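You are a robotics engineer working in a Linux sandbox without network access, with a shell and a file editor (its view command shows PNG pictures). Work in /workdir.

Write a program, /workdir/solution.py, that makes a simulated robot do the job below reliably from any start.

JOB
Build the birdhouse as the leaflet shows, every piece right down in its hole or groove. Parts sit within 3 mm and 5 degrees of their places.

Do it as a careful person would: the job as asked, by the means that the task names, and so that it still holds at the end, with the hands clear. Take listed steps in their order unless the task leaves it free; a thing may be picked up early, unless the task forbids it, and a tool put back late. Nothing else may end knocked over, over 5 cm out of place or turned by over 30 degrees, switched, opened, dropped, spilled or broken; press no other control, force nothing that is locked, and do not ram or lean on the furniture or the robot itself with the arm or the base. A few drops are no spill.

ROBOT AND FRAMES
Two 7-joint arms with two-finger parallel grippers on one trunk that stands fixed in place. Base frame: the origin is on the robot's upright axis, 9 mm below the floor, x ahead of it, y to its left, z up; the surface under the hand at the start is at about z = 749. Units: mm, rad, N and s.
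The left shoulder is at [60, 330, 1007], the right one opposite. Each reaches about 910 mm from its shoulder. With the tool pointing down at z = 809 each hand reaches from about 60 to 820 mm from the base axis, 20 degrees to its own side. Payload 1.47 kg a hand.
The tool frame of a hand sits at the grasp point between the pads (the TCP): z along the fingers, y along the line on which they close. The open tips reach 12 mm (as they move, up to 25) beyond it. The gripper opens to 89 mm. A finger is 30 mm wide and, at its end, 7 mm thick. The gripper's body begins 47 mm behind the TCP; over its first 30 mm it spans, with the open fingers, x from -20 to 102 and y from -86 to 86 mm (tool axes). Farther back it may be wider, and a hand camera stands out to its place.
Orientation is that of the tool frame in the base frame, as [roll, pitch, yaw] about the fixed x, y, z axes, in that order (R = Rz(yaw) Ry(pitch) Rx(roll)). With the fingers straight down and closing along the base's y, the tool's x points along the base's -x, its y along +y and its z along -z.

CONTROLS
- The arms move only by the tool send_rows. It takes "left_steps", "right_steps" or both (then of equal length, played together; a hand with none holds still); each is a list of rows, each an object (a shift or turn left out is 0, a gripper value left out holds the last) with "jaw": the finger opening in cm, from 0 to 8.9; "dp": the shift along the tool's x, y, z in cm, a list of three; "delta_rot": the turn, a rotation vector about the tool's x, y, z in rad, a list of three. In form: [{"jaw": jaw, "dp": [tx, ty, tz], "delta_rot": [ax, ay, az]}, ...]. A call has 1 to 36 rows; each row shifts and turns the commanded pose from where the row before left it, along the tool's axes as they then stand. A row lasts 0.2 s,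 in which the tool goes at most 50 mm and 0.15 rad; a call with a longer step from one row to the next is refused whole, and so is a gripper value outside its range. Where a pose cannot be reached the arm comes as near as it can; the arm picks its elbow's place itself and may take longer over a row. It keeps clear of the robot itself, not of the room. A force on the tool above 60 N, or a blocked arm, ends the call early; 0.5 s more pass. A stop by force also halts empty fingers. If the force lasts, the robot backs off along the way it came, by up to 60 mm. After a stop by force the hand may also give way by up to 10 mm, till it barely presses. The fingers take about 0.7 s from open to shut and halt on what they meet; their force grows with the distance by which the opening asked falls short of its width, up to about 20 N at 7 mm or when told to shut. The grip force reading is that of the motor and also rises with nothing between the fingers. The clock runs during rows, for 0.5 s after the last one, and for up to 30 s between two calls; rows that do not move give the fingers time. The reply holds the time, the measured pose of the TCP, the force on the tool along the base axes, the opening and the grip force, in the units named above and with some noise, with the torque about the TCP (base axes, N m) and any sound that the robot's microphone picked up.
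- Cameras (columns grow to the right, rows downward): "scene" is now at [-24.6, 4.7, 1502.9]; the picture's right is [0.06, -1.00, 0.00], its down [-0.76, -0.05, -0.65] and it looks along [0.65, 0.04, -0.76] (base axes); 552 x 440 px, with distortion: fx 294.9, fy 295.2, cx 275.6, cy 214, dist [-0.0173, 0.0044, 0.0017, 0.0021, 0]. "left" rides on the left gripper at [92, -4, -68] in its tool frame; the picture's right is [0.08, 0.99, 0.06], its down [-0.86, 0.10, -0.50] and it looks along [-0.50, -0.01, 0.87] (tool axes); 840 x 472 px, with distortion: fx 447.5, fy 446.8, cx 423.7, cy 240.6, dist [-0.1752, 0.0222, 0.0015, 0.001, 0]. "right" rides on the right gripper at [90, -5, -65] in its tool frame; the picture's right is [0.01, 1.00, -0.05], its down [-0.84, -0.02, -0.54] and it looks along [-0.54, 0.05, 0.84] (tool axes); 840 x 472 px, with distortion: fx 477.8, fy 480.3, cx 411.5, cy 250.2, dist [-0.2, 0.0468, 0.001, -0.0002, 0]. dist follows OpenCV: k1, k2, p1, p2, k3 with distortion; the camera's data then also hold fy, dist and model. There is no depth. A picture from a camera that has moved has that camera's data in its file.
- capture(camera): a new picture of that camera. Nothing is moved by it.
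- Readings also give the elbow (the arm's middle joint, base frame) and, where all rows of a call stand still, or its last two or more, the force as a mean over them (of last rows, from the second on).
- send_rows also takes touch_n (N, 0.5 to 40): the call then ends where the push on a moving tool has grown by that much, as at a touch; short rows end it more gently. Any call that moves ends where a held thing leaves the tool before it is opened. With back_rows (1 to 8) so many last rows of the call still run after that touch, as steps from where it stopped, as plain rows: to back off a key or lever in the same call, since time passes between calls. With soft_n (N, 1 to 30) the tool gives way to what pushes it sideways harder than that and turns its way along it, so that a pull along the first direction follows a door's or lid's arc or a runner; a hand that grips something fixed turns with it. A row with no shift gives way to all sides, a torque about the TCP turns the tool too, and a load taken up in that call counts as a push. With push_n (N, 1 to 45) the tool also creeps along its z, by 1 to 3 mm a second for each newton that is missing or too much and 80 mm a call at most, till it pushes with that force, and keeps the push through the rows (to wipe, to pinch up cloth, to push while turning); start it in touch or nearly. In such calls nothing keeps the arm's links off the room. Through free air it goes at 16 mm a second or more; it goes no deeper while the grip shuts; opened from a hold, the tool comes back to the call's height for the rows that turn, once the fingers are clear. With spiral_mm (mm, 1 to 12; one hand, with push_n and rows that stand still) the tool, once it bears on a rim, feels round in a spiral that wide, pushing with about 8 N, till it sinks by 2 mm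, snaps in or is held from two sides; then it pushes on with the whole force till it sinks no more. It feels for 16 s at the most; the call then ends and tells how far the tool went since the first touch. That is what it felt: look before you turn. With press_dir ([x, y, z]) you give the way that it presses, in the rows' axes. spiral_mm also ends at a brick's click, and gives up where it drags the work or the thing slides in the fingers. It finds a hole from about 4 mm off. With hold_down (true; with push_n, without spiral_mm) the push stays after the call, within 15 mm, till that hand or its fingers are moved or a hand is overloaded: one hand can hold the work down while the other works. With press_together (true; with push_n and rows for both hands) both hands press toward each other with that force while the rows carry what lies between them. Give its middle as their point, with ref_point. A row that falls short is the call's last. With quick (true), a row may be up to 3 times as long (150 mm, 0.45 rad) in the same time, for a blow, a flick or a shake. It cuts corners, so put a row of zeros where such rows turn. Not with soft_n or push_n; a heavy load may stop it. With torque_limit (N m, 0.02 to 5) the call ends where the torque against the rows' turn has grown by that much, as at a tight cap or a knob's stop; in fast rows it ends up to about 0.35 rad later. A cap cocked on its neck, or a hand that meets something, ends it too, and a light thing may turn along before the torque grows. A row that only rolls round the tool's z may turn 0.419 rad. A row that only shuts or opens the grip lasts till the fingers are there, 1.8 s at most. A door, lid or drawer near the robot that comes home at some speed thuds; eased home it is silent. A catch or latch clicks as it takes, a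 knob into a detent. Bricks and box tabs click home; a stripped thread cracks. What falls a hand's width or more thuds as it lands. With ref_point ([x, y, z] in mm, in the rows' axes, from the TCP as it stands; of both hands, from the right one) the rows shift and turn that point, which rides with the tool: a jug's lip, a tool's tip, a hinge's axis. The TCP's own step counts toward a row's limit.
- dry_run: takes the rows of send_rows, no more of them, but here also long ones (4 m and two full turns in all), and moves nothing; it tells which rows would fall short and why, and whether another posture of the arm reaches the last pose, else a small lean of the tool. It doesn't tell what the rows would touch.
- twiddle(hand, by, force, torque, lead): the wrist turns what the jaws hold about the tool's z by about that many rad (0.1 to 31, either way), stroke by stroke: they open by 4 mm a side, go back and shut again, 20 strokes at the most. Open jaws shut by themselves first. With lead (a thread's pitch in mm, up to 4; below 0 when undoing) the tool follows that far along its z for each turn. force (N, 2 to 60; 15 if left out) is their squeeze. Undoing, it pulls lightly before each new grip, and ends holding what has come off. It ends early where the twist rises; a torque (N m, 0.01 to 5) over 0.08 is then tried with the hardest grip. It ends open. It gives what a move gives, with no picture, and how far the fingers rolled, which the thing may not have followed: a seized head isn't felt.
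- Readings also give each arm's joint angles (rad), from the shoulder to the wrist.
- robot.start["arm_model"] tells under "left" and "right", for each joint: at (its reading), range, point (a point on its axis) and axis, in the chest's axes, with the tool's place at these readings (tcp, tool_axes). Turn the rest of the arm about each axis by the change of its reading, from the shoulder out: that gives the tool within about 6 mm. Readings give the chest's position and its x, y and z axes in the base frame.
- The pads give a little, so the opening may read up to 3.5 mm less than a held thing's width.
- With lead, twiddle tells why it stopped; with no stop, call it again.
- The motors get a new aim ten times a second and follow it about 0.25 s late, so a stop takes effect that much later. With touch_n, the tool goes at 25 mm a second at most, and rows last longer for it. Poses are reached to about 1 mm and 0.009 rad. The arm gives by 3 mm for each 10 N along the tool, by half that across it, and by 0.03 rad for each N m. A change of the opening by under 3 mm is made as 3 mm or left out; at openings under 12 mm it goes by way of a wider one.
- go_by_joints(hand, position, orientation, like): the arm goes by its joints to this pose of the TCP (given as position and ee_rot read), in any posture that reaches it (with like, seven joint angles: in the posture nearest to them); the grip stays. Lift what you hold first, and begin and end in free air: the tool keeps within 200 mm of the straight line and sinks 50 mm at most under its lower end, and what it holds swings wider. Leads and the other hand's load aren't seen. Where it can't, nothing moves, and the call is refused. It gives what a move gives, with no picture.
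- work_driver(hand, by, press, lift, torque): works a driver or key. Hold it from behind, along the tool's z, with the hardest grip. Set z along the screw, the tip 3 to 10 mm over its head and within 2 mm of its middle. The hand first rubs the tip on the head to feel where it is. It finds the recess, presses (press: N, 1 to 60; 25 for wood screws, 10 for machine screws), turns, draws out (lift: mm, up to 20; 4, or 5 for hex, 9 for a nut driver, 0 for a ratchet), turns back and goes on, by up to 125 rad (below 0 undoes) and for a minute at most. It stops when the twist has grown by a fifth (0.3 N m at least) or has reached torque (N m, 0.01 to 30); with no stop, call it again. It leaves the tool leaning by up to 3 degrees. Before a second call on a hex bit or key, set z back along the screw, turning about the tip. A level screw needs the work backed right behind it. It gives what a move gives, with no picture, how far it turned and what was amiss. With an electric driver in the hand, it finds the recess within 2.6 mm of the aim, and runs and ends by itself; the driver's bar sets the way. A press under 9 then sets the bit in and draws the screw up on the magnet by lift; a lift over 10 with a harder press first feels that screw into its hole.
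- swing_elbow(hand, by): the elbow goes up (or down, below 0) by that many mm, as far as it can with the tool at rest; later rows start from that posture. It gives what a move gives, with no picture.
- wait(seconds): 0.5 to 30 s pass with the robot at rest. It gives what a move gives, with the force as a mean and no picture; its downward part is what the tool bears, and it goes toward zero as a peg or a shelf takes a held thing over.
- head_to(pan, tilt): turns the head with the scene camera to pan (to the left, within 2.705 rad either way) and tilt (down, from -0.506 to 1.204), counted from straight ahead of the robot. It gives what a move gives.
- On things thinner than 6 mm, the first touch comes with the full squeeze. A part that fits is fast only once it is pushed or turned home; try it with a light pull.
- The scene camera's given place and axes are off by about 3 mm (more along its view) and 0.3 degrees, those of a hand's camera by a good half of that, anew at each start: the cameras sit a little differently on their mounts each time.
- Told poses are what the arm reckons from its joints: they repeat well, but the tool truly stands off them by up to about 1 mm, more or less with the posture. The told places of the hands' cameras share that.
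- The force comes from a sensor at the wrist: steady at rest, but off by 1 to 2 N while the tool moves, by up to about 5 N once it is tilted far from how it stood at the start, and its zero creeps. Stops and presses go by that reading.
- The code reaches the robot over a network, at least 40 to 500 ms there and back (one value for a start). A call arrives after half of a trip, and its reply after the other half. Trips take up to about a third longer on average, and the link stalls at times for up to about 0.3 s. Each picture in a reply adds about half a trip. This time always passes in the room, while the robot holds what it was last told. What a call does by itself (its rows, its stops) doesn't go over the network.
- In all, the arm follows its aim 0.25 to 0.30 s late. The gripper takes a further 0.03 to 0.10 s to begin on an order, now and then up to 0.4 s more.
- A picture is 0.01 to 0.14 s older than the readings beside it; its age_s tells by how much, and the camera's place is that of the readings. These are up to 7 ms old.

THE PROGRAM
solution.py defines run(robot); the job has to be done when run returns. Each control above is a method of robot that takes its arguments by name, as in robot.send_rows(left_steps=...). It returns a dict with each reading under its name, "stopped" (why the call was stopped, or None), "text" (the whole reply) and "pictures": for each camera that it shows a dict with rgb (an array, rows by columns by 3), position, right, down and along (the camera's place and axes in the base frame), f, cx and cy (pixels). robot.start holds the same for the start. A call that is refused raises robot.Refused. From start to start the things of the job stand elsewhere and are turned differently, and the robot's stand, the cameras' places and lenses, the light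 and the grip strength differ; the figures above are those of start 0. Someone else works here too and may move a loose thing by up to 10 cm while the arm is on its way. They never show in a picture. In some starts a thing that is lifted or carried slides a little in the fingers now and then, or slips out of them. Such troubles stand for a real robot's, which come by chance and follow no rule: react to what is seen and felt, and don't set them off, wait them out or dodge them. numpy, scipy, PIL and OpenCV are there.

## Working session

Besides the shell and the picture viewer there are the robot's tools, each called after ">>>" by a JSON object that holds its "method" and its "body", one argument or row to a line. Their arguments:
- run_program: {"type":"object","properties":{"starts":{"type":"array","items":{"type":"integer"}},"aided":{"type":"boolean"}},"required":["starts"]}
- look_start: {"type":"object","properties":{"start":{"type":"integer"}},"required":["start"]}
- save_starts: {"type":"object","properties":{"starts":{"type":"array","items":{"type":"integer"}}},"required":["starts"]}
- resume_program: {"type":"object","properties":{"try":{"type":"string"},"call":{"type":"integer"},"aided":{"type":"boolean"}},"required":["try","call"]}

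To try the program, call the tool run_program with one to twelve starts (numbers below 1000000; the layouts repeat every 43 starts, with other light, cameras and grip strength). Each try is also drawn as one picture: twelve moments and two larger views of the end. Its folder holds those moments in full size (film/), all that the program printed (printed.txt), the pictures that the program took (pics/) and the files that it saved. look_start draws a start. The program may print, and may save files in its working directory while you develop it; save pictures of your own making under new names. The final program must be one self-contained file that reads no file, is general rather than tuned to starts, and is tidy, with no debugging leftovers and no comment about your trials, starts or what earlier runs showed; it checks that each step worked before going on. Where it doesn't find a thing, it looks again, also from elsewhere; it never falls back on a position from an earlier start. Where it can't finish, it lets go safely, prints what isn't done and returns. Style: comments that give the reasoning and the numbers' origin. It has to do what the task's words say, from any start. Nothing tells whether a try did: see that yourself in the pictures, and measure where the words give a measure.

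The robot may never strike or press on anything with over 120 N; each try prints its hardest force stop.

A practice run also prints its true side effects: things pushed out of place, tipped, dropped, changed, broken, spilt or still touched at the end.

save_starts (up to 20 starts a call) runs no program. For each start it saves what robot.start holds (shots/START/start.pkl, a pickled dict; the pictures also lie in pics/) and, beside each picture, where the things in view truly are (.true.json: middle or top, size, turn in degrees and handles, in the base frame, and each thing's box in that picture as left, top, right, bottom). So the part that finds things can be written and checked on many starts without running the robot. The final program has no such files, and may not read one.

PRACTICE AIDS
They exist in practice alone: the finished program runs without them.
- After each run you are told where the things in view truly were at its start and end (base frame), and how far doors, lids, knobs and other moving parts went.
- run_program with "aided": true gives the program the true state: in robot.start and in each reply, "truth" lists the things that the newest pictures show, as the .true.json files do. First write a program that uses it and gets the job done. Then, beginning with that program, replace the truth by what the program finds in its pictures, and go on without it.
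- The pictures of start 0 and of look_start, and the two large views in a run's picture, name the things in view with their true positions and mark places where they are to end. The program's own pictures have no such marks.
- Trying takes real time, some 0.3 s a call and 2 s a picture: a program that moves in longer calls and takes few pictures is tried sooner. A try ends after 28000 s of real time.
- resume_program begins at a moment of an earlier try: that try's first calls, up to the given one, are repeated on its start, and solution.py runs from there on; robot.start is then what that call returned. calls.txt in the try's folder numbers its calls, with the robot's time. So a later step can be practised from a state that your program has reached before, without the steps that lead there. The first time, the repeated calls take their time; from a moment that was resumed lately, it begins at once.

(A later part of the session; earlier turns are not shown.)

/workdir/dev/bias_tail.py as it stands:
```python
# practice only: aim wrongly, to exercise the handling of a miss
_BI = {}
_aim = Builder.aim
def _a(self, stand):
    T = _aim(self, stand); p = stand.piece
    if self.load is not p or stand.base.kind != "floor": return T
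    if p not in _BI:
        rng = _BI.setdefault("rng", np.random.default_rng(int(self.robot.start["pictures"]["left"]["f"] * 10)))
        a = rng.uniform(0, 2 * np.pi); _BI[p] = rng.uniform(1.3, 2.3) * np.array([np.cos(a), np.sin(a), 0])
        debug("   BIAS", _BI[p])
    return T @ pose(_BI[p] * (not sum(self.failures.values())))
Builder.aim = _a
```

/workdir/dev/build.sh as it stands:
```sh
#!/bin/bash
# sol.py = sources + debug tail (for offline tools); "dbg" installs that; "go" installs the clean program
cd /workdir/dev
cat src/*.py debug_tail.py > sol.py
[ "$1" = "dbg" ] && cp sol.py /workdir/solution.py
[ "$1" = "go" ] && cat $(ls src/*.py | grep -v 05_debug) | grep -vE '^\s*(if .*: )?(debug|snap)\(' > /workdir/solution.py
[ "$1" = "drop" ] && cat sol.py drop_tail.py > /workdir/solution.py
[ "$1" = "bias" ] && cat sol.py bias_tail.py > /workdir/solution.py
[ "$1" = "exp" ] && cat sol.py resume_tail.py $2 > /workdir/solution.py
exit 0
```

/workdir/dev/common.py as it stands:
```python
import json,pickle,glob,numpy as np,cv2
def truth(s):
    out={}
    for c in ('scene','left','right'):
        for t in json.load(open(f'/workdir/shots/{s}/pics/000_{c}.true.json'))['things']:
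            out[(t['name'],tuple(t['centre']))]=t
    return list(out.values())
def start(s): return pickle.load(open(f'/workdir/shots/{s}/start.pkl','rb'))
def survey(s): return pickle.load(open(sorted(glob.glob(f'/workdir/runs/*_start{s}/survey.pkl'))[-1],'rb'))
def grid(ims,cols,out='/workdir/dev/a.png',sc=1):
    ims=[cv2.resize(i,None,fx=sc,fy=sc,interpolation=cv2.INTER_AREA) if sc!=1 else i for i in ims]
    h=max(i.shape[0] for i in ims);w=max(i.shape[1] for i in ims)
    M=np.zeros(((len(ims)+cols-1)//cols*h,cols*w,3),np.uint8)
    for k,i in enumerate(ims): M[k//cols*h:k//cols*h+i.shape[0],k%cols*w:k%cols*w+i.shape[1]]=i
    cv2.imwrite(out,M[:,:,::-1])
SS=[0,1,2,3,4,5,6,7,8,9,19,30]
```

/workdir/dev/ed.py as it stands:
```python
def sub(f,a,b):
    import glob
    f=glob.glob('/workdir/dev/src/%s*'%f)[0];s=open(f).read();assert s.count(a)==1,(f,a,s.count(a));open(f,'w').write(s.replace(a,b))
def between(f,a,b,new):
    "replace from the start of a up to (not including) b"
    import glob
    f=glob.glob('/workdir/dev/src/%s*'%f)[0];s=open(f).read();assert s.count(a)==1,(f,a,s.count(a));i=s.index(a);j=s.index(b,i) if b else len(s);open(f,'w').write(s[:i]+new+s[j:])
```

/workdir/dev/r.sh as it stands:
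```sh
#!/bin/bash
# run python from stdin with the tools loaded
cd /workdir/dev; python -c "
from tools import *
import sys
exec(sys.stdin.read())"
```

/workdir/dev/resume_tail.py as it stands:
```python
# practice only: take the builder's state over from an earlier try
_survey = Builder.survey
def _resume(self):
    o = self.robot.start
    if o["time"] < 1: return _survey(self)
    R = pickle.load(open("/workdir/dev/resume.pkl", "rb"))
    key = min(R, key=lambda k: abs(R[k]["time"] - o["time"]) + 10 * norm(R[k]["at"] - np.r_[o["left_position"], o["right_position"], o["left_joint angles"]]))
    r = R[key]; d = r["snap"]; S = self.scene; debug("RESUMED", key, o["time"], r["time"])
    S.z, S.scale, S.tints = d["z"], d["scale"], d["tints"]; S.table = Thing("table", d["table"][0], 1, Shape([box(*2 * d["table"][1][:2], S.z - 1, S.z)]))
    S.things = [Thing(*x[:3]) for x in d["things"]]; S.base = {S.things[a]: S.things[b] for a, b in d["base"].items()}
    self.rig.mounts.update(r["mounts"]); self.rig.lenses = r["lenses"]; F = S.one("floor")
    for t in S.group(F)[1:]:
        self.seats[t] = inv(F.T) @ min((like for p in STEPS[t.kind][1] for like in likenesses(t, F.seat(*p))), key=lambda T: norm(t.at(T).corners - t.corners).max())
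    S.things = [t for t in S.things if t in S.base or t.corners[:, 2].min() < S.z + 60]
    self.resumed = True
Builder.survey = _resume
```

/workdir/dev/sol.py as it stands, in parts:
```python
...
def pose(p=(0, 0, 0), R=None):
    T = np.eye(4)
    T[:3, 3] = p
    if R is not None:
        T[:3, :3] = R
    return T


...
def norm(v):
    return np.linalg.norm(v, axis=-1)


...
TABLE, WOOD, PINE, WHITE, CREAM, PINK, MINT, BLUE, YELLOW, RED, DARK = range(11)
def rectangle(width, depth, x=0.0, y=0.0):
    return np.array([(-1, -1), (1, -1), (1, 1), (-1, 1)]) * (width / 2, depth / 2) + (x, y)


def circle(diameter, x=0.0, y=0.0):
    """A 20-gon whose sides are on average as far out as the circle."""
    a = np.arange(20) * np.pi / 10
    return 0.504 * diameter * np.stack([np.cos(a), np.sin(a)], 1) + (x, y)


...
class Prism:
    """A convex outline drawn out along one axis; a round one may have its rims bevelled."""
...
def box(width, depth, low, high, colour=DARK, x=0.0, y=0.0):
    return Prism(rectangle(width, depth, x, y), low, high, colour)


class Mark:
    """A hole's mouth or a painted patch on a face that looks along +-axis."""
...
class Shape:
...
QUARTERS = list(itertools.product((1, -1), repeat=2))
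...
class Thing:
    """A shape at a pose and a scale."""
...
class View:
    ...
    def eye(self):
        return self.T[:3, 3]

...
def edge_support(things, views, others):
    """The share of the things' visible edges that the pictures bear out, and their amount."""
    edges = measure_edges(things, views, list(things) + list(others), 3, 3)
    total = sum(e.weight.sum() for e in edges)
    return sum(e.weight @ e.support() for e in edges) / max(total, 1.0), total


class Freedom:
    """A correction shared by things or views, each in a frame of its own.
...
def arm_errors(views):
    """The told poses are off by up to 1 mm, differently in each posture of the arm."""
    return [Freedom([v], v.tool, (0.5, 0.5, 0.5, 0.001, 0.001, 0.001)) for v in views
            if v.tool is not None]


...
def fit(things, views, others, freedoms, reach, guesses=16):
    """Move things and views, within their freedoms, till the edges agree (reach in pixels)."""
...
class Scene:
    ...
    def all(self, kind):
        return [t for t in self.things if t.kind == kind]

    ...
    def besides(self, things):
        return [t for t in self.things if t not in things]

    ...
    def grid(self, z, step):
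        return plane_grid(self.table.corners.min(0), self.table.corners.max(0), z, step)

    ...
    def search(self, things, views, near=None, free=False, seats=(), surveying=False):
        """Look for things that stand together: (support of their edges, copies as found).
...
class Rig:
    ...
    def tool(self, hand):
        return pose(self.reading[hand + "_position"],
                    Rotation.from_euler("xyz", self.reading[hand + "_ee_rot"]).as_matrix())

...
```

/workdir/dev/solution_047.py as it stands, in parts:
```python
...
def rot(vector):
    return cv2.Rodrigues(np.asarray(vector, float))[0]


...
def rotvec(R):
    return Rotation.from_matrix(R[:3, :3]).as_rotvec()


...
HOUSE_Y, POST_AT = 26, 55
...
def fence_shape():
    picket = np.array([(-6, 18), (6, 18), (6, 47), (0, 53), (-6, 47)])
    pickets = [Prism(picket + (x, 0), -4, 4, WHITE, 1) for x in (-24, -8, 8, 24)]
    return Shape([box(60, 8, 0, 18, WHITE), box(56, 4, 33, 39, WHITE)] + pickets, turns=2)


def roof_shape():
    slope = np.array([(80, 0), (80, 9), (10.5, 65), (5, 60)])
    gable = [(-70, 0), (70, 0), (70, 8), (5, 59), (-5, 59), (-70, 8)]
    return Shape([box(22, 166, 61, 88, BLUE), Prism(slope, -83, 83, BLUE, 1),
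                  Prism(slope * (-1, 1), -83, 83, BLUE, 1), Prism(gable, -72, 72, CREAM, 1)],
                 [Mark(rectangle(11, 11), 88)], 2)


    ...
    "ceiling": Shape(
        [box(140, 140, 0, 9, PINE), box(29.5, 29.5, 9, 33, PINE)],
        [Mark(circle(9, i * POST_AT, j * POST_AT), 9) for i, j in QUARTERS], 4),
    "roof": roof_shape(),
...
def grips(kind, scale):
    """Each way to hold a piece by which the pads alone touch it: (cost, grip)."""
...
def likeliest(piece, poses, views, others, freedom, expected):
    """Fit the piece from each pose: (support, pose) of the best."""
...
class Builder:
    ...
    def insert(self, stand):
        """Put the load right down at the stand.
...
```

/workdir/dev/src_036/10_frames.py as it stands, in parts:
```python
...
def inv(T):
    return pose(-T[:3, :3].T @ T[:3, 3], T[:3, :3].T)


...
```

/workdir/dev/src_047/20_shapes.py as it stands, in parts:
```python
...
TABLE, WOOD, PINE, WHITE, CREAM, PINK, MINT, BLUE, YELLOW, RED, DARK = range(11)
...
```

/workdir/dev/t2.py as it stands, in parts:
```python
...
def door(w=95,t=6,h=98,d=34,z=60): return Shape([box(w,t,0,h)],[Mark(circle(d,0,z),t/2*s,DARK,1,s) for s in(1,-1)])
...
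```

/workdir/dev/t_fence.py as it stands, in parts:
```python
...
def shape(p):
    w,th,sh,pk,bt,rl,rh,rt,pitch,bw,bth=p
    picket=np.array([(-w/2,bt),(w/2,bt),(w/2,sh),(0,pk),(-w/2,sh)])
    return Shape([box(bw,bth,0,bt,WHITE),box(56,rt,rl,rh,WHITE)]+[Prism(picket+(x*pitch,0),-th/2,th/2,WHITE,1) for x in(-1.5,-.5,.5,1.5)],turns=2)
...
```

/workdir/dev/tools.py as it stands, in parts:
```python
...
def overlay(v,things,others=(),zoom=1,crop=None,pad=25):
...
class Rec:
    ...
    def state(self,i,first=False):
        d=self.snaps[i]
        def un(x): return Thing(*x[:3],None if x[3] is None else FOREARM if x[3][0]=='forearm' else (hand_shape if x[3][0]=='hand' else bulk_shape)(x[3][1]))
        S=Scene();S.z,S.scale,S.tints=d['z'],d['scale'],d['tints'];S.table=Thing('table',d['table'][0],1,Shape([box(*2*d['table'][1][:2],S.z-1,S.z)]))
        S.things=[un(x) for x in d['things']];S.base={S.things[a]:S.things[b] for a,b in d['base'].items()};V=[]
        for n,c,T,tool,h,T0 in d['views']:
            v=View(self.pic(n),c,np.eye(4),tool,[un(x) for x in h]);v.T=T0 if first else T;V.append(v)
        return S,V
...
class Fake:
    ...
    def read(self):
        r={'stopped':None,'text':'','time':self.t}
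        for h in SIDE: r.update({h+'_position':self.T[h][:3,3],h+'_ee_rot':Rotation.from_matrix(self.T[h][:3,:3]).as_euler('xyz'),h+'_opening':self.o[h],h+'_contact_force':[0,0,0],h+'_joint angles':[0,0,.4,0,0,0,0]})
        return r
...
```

View /workdir/dev/a.png

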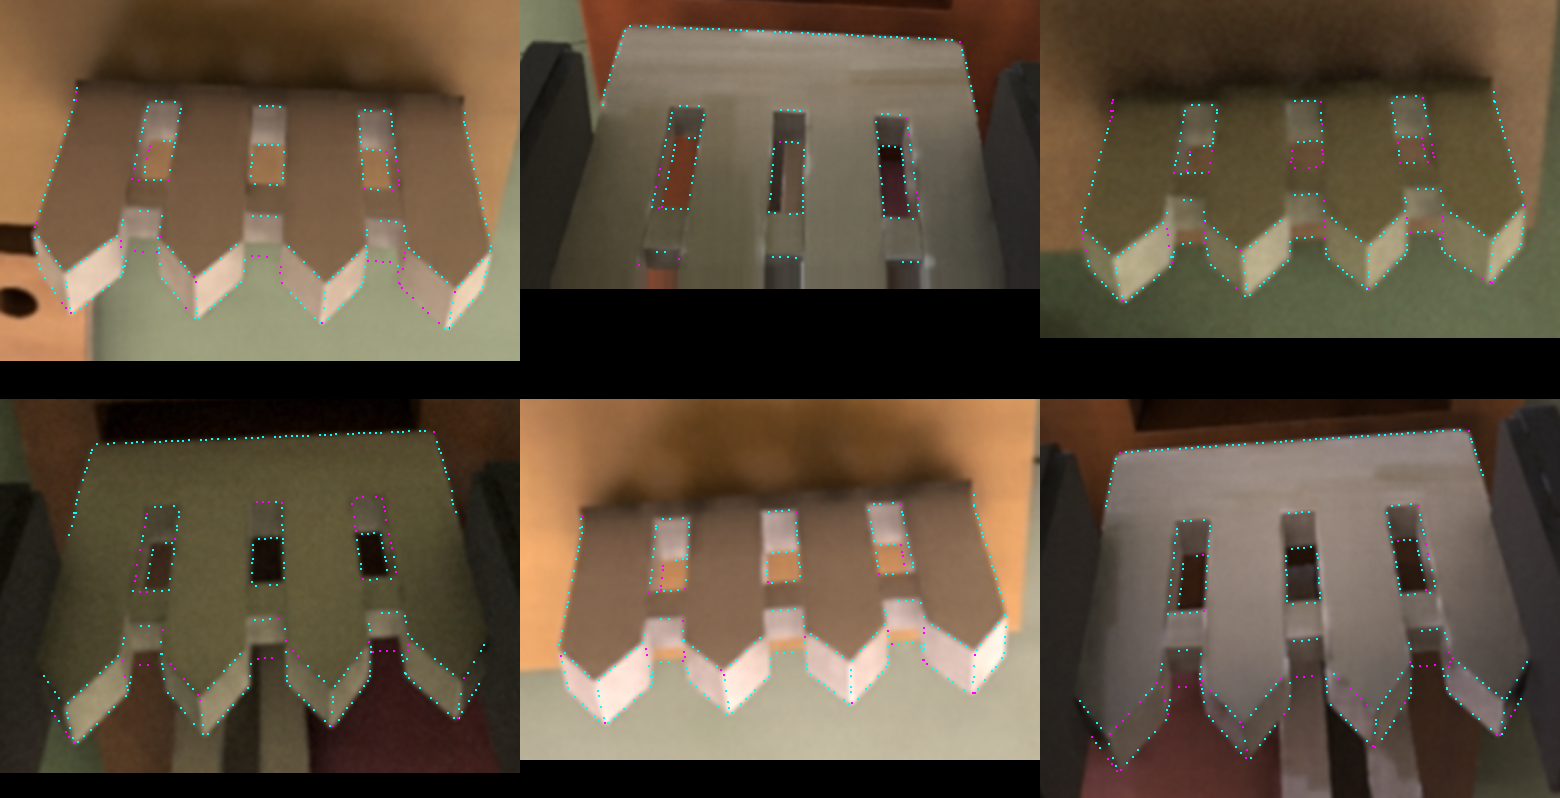

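```bash
cd /workdir/dev; cat > t_dims.py <<'EOF'
from tools import *
import re,sys
kind=sys.argv[1];DATA=[]
for run,s in [('044',207),('044',209),('044',212),('046',193),('046',197),('046',199),('046',201),('046',203),('049',256),('049',258)]:
    r=Rec(s,run);f=False;n=0;cnt=0
    for l in r.log:
        if l[:1].isalpha(): f=l.startswith(kind);cnt+=f
        if ' plan' in l: n=0
        m=re.search(r'#(\d+)',l)
        if f and cnt<3 and m and ('track' in l or 'measure' in l or 'check' in l):
            n+=1
            if n in (1,2,3) or 'check' in l:
                S,V=r.state(int(m[1]))
                t,v=min(((t,v) for t in S.all(kind) for v in V),key=lambda a:norm(a[0].middle-a[1].tool[:3,3]))
                DATA.append((t,V,S.besides([t]),(s,n)))
    del r
def fence(w,th,sh,pk,bt,rl,rh,rt,pitch3,bw):
    picket=np.array([(-w/2,bt),(w/2,bt),(w/2,sh),(0,pk),(-w/2,sh)])
    return Shape([box(bw,th,0,bt,WHITE),box(56,rt,rl,rh,WHITE)]+[Prism(picket+(x*pitch3/3,0),-th/2,th/2,WHITE,1) for x in(-1.5,-.5,.5,1.5)],turns=2)
def ceiling(w,t,kw,kh,d,at):
    return Shape([box(w,w,0,t,PINE),box(kw,kw,t,kh,PINE)],[Mark(circle(d,i*at,j*at),t) for i,j in QUARTERS],4)
def chimney(w,a,b,cw,c,pw,d):
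    return Shape([box(w,w,a,b,RED),box(cw,cw,b,c,RED),box(pw,pw,0,a,PINE)],[Mark(circle(d),c)],4)
def post(w,h,d,ph,cw,lo,at2):
    return Shape([box(w,w,0,h,WHITE),Prism(circle(d),h,ph,PINE)]+[box(cw,cw,lo,h,WHITE,(at2-cw)/2*i,(at2-cw)/2*j) for i,j in QUARTERS],turns=4)
def roof(w,e,tx,tz,rw,rh,L,gl,gw,hole,rl):
    slope=np.array([(w,0),(w,e),(tx,tz),(5,60)]);gable=[(-gw,0),(gw,0),(gw,8),(5,59),(-5,59),(-gw,8)]
    return Shape([box(rw,2*L,rl,rh,BLUE),Prism(slope,-L,L,BLUE,1),Prism(slope*(-1,1),-L,L,BLUE,1),Prism(gable,-gl,gl,CREAM,1)],[Mark(rectangle(hole,hole),rh)],2)
def perch(D,a,b,bv,d):
    return Shape([Prism(circle(D),a,b,YELLOW,bevel=max(bv,.2)),Prism(circle(d),0,a+2,PINE,bevel=.8)],turns=20)
P0=dict(fence=[11.1,7.7,45.4,52.6,17.4,33,39,5,48,60],ceiling=[140,9,29.5,33,9,55],chimney=[22,12,41,25.7,45,10,12],post=[14,113,8,120.4,8.4,13,24],roof=[80,9,10.5,65,22,88,83,72,70,11,61],perch=[28,44,56,1.2,10])
def fitted(p):
    sh=globals()[kind](*p)
    for t,V,O,tag in DATA:
        c=Thing(kind,t.T,t.scale,sh);Ts=[v.T for v in V]
        fit([c],V,O,[Freedom([c],pose(c.middle),(1.5,1.5,2,.03,.03,.02))]+arm_errors(V),10,3)
        yield c,V,O
        for v,T in zip(V,Ts): v.T=T
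def score(p): return np.mean([edge_support([c],V,O)[0] for c,V,O in fitted(p)])
p=np.array(P0[kind],float);best=score(p);print(kind,len(DATA),p,round(best,3));t0=time.time()
for step in (1,.5,.25):
    for i in range(len(p)):
        for k in(-2,-1,1,2) if step==1 else (-1,1):
            q=p+np.eye(len(p))[i]*step*k;s=score(q)
            if s>best+.001: best,p=s,q
rng=np.random.default_rng(0);t0=time.time()
while time.time()-t0<60:
    q=p+rng.normal(size=len(p))*.3*(rng.random(len(p))<.5);s=score(q)
    if s>best+.001: best,p=s,q
print(kind,'->',p,round(best,3))
grid([overlay(V[0],[c],O,zoom=520,crop=[c],pad=15) for i,(c,V,O) in enumerate(fitted(p)) if i in (1,2,len(DATA)-2)],3,f'/workdir/dev/dims_{kind}.png')
EOF
(for k in fence chimney post; do python t_dims.py $k; done) & (for k in ceiling roof perch; do python t_dims.py $k; done); wait
```

```text
ceiling 40 [140.    9.   29.5  33.    9.   55. ] 0.704
ceiling -> [139.42   9.09  29.47  31.45   9.64  54.85] 0.744
fence 86 [11.1  7.7 45.4 52.6 17.4 33.  39.   5.  48.  60. ] 0.678
fence -> [11.1   7.7  45.71 52.35 17.65 33.25 39.62  5.25 48.   60.  ] 0.695
roof 40 [80.   9.  10.5 65.  22.  88.  83.  72.  70.  11.  61. ] 0.66
roof -> [81.    8.5  11.   65.   21.75 88.   83.25 73.   70.   11.   61.  ] 0.709Traceback (most recent call last):
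  File "/workdir/dev/t_dims.py", line 14, in <module>
    t,v=min(((t,v) for t in S.all(kind) for v in V),key=lambda a:norm(a[0].middle-a[1].tool[:3,3]))
        ~~~^^^^^^^^^^^^^^^^^^^^^^^^^^^^^^^^^^^^^^^^^^^^^^^^^^^^^^^^^^^^^^^^^^^^^^^^^^^^^^^^^^^^^^^^
  File "/workdir/dev/t_dims.py", line 14, in <lambda>
    t,v=min(((t,v) for t in S.all(kind) for v in V),key=lambda a:norm(a[0].middle-a[1].tool[:3,3]))
                                                                                  ~~~~~~~~~^^^^^^
TypeError: 'NoneType' object is not subscriptable
Traceback (most recent call last):
  File "/workdir/dev/t_dims.py", line 14, in <module>
    t,v=min(((t,v) for t in S.all(kind) for v in V),key=lambda a:norm(a[0].middle-a[1].tool[:3,3]))
        ~~~^^^^^^^^^^^^^^^^^^^^^^^^^^^^^^^^^^^^^^^^^^^^^^^^^^^^^^^^^^^^^^^^^^^^^^^^^^^^^^^^^^^^^^^^
  File "/workdir/dev/t_dims.py", line 14, in <lambda>
    t,v=min(((t,v) for t in S.all(kind) for v in V),key=lambda a:norm(a[0].middle-a[1].tool[:3,3]))
                                                                                  ~~~~~~~~~^^^^^^
TypeError: 'NoneType' object is not subscriptable
Traceback (most recent call last):
  File "/workdir/dev/t_dims.py", line 14, in <module>
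    t,v=min(((t,v) for t in S.all(kind) for v in V),key=lambda a:norm(a[0].middle-a[1].tool[:3,3]))
        ~~~^^^^^^^^^^^^^^^^^^^^^^^^^^^^^^^^^^^^^^^^^^^^^^^^^^^^^^^^^^^^^^^^^^^^^^^^^^^^^^^^^^^^^^^^
  File "/workdir/dev/t_dims.py", line 14, in <lambda>
    t,v=min(((t,v) for t in S.all(kind) for v in V),key=lambda a:norm(a[0].middle-a[1].tool[:3,3]))
                                                                                  ~~~~~~~~~^^^^^^
TypeError: 'NoneType' object is not subscriptable
```

```bash
cd /workdir/dev; sed -i 's/^                t,v=min/                if any(v.tool is None for v in V): continue\n                t,v=min/' t_dims.py; (for k in chimney perch; do python t_dims.py $k; done) & python t_dims.py post; wait; python - <<'EOF'
import cv2,numpy as np
t=[cv2.imread(f'/workdir/dev/dims_{k}.png') for k in ('fence','ceiling','chimney')]
w=max(i.shape[1] for i in t)
cv2.imwrite('/workdir/dev/a.png',np.vstack([np.pad(i,((0,0),(0,w-i.shape[1]),(0,0))) for i in t]))
EOF
```

```text
chimney 42 [22.  12.  41.  25.7 45.  10.  12. ] 0.667
chimney -> [21.48 11.74 40.21 25.46 44.46  9.45 11.92] 0.696
post 80 [ 14.  113.    8.  120.4   8.4  13.   24. ] 0.699
post -> [ 14.5  112.75   7.75 120.4    8.4   12.    24.  ] 0.711
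perch 42 [28.  44.  56.   1.2 10. ] 0.703
perch -> [27.19 44.   56.   -0.8   9.5 ] 0.733
```

View /workdir/dev/a.png

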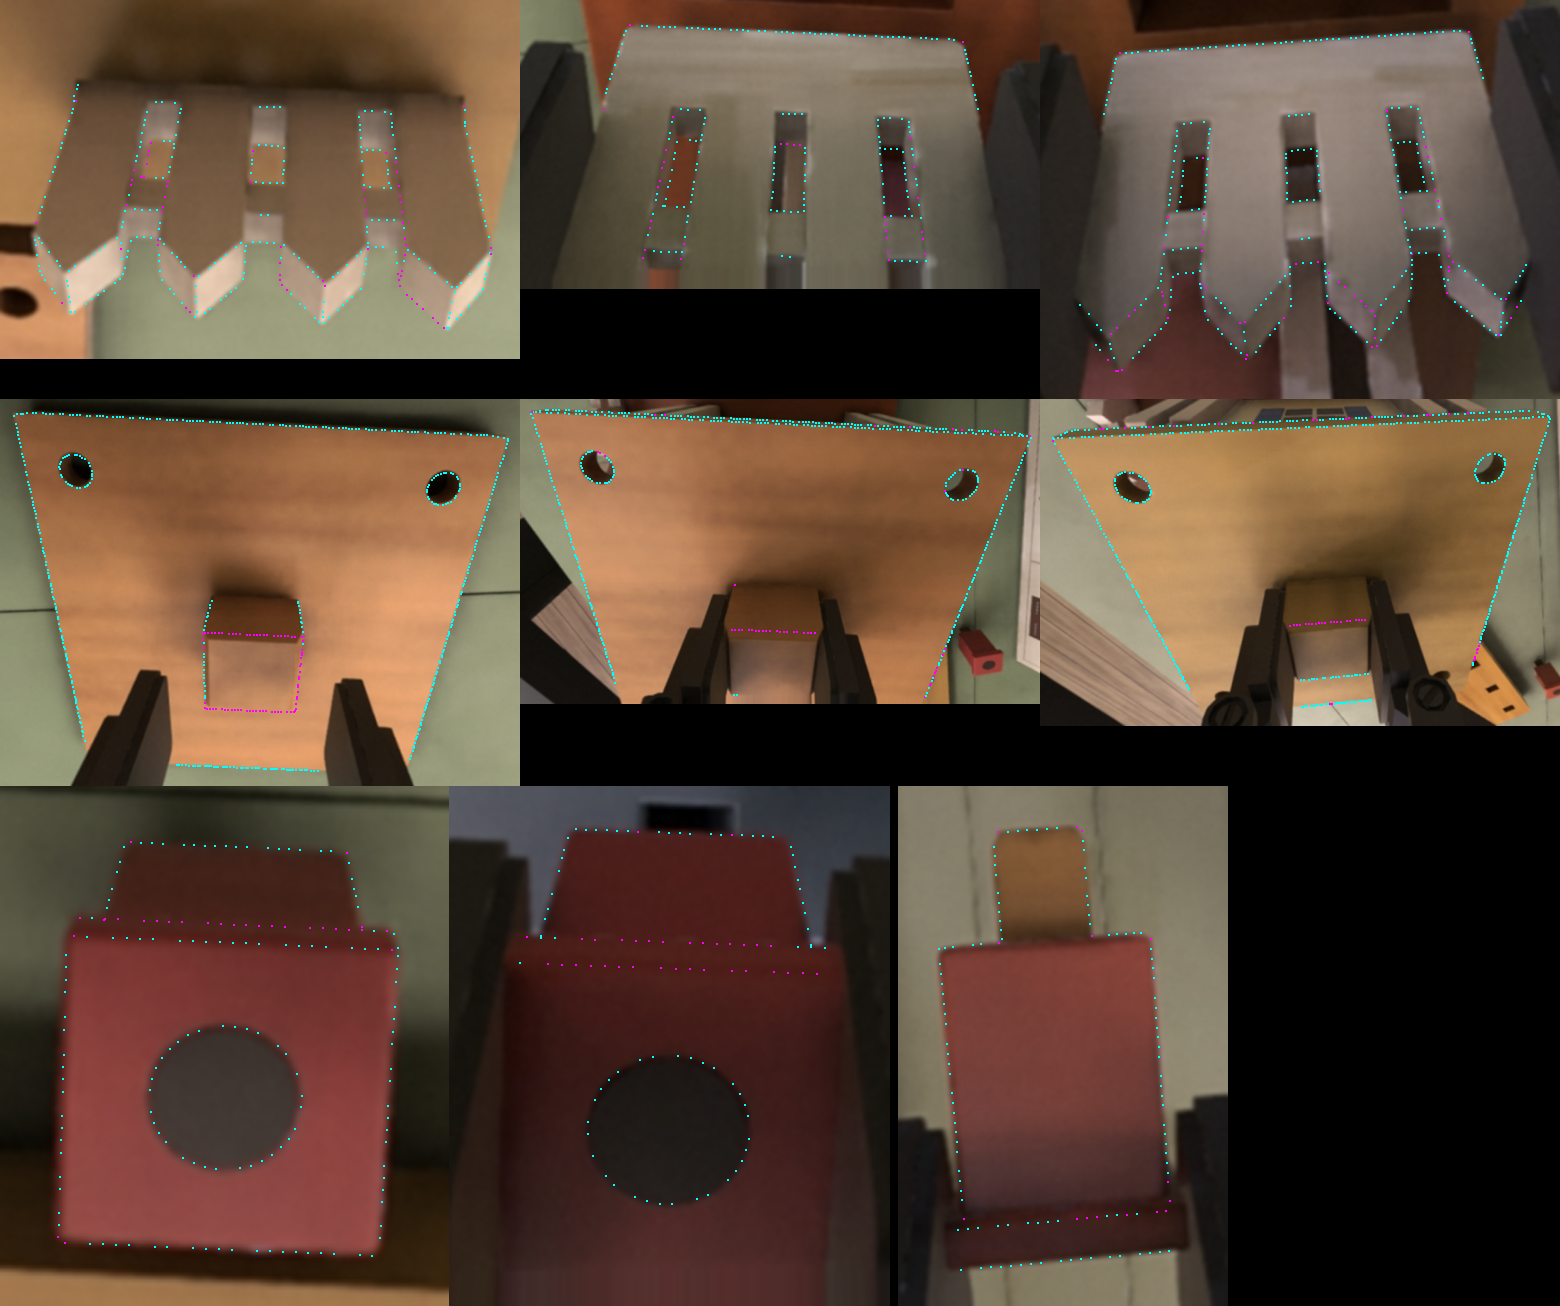

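```bash
cd /workdir/dev; cat > t_inf.py <<'EOF'
from tools import *
import re,sys
res={}
for run,s in [('044',207),('044',209),('044',212),('046',193),('046',197),('046',199),('046',201),('046',203),('049',256),('049',258)]:
    r=Rec(s,run);kind=None;n=0
    for l in r.log:
        if l[:1].isalpha(): kind=l.split(' (')[0]
        if ' plan' in l: n=0
        m=re.search(r'#(\d+)',l)
        if kind in('fence','ceiling','roof') and m and ('track' in l or 'measure' in l):
            n+=1
            if n==3 and 'measure' in l:
                S,V=r.state(int(m[1]));t=min(S.all(kind),key=lambda t:norm(t.middle-V[0].tool[:3,3]));tool=V[0].tool
                a=re.findall(r'\[([^\]]*)\]',l);sl,tr=(np.array(x.split(),float) for x in a[:2])
                T0=pose(tool[:3,3])@pose(R=rot(-np.radians(tr)))@pose(-tool[:3,3]-sl)@t.T
                sh,T=likeliest(t,[T0],V,S.besides([t]),lambda t:Freedom([t],tool,(.8,.5,.8,.008,.02,.01)),True)
                D=inv(tool)@T@inv(T0)@tool
                res.setdefault(kind,[]).append([sh,*D[:3,3],*np.degrees(rotvec(D))])
for k,v in res.items(): v=np.array(v);print(k,v[:,0],'\n  mean',v.mean(0),'sd',v.std(0))
EOF
python t_inf.py; python - <<'EOF'
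from ed import *
sub('20','''    picket = np.array([(-6, 18), (6, 18), (6, 47), (0, 53), (-6, 47)])
    pickets = [Prism(picket + (x, 0), -4, 4, WHITE, 1) for x in (-24, -8, 8, 24)]
    return Shape([box(60, 8, 0, 18, WHITE), box(56, 4, 33, 39, WHITE)] + pickets, turns=2)
''','''    picket = np.array([(-5.6, 17.6), (5.6, 17.6), (5.6, 45.7), (0, 52.4), (-5.6, 45.7)])
    pickets = [Prism(picket + (x, 0), -3.9, 3.9, WHITE, 1) for x in (-24, -8, 8, 24)]
    rails = [box(60, 7.8, 0, 17.6, WHITE), box(56, 5.2, 33.2, 39.6, WHITE)]
    return Shape(rails + pickets, turns=2)
''')
sub('20','box(140, 140, 0, 9, PINE)','box(139.5, 139.5, 0, 9, PINE)')
sub('20','circle(9, i * POST_AT','circle(9.6, i * POST_AT')
sub('20','[(80, 0), (80, 9), (10.5, 65), (5, 60)]','[(81, 0), (81, 8.5), (10.9, 65), (5, 60)]')
sub('20','Prism(gable, -72, 72,','Prism(gable, -73, 73,')
EOF
./build.sh; python t_inf.py; ./r.sh <<'EOF'
import collections
for k in ('fence','ceiling','roof'): print(k,collections.Counter(round(g.width) for c,g in grips(k,1.0)))
EOF
git -C /workdir status 2>/dev/null | head -1; python - <<'EOF'
import sys,collections;sys.path.insert(0,'/workdir/dev')
from solution_047 import *
for k in ('fence','ceiling','roof'): print(k,collections.Counter(round(g.width) for c,g in grips(k,1.0)))
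EOF
```

```text
fence [0.44 0.45 0.43 0.49 0.45 0.22 0.47 0.33 0.39 0.63 0.46 0.42 0.39 0.49 0.42 0.37 0.64 0.41 0.48 0.38 0.45 0.46] 
  mean [ 0.44  0.94  0.04  0.58  0.06 -1.21 -0.02] sd [0.09 0.48 0.38 1.56 0.15 0.74 0.29]
ceiling [0.48 0.62 0.65 0.63 0.66 0.67 0.72 0.64 0.64 0.43] 
  mean [ 0.61 -0.09  0.24  0.08 -0.08 -0.05 -0.04] sd [0.08 0.55 0.55 0.64 0.11 0.11 0.11]
roof [0.64 0.58 0.65 0.57 0.62 0.64 0.59 0.68 0.65 0.61] 
  mean [ 0.62 -0.43  0.36  0.2   0.01 -0.04 -0.12] sd [0.03 0.66 0.57 1.28 0.06 0.13 0.15]
fence [0.65 0.76 0.69 0.72 0.72 0.64 0.66 0.41 0.68 0.72 0.71 0.67 0.68 0.69 0.72 0.54 0.77 0.65 0.72 0.69 0.75 0.75] 
  mean [ 0.68  0.75  0.03  0.36  0.08 -1.14 -0.04] sd [0.08 0.37 0.39 1.91 0.14 0.59 0.22]
ceiling [0.5  0.58 0.62 0.6  0.68 0.61 0.7  0.63 0.58 0.49] 
  mean [ 0.6   0.03  0.23  0.06 -0.09 -0.06 -0.04] sd [0.06 0.53 0.58 0.49 0.12 0.1  0.12]
roof [0.45 0.4  0.56 0.45 0.51 0.53 0.59 0.4  0.59 0.37] 
  mean [ 0.49 -0.23  0.29  0.05 -0.02  0.   -0.09] sd [0.08 0.69 0.6  1.15 0.04 0.11 0.14]
fence Counter({60: 618, 8: 610})
ceiling Counter({30: 20})
roof Counter({22: 72})
fence Counter({60: 644, 8: 610})
ceiling Counter({30: 20})
roof Counter({22: 72})
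```

```bash
cd /workdir/dev; python - <<'EOF'
from ed import *
sub('20','box(139.5, 139.5, 0, 9, PINE)','box(140, 140, 0, 9, PINE)')
sub('20','[(81, 0), (81, 8.5), (10.9, 65), (5, 60)]','[(80, 0), (80, 9), (10.5, 65), (5, 60)]')
sub('20','Prism(gable, -73, 73,','Prism(gable, -72, 72,')
EOF
./build.sh; python t_inf.py | grep -A1 ceiling; diff <(cat src_047/20_shapes.py) src/20_shapes.py
```

```text
ceiling [0.6  0.65 0.68 0.67 0.7  0.69 0.74 0.67 0.69 0.6 ] 
  mean [ 0.67 -0.02  0.24 -0.01 -0.09 -0.04 -0.04] sd [0.04 0.52 0.58 0.5  0.12 0.11 0.11]
169,171c169,172
<     picket = np.array([(-6, 18), (6, 18), (6, 47), (0, 53), (-6, 47)])
<     pickets = [Prism(picket + (x, 0), -4, 4, WHITE, 1) for x in (-24, -8, 8, 24)]
<     return Shape([box(60, 8, 0, 18, WHITE), box(56, 4, 33, 39, WHITE)] + pickets, turns=2)
---
>     picket = np.array([(-5.6, 17.6), (5.6, 17.6), (5.6, 45.7), (0, 52.4), (-5.6, 45.7)])
>     pickets = [Prism(picket + (x, 0), -3.9, 3.9, WHITE, 1) for x in (-24, -8, 8, 24)]
>     rails = [box(60, 7.8, 0, 17.6, WHITE), box(56, 5.2, 33.2, 39.6, WHITE)]
>     return Shape(rails + pickets, turns=2)
204c205
<         [Mark(circle(9, i * POST_AT, j * POST_AT), 9) for i, j in QUARTERS], 4),
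---
>         [Mark(circle(9.6, i * POST_AT, j * POST_AT), 9) for i, j in QUARTERS], 4),
```

```bash
cd /workdir/dev; python - <<'EOF'
s=open('t_dims.py').read()
s=s.replace("P0=dict(","""def door(w,t,h,d,z): return Shape([box(w,t,0,h,PINK)],[Mark(circle(d,0,z),t/2*s,DARK,1,s) for s in(1,-1)],2)
def window(w,t,h,a,b,z): return Shape([box(w,t,0,h,CREAM)],[Mark(rectangle(a,b,0,z),t/2*s,BLUE,1,s) for s in(1,-1)],2)
def floor(w,d,h,ph,sl,sw,pd,hy,fy,py,fx):
    return Shape([box(w,d,22-h,22,WOOD)],[Mark(rectangle(ph,ph,55*i,hy+55*j),22) for i,j in QUARTERS]+[Mark(rectangle(sl,sw,x,fy),22) for x in(fx,-fx)]+[Mark(circle(pd,0,py),22)])
P0=dict(door=[95,6,98.6,32,62],window=[95,6,98.6,57,39,57],floor=[190,208,22,15,61,9,10.7,26,-87,-62,50],""")
s=s.replace("globals()[kind]","globals()[kind.split()[0]]").replace("P0[kind]","P0[kind.split()[0]]").replace("l.startswith(kind)","l.startswith('post' if kind=='floor' else kind)").replace("n in (1,2,3) or","n in ((3,) if kind=='floor' else (1,2,3)) or")
open('t_dims.py','w').write(s)
EOF
(python t_dims.py "door wall"; python t_dims.py "window wall") & python t_dims.py floor; wait
```

```text
door wall 40 [95.   6.  98.6 32.  62. ] 0.811
door wall -> [95.    5.88 98.6  32.02 62.  ] 0.817
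floor 38 [190.  208.   22.   15.   61.    9.   10.7  26.  -87.  -62.   50. ] 0.806
floor -> [189.75 207.48  21.5   14.81  61.     8.85  10.7   26.   -87.05 -62.    50.  ] 0.814
window wall 80 [95.   6.  98.6 57.  39.  57. ] 0.869
window wall -> [95.    6.12 98.6  56.03 38.98 57.06] 0.877
```

```bash
cd /workdir/dev; ./build.sh dbg; cp -r src src_050
```

```text
(no output)
```

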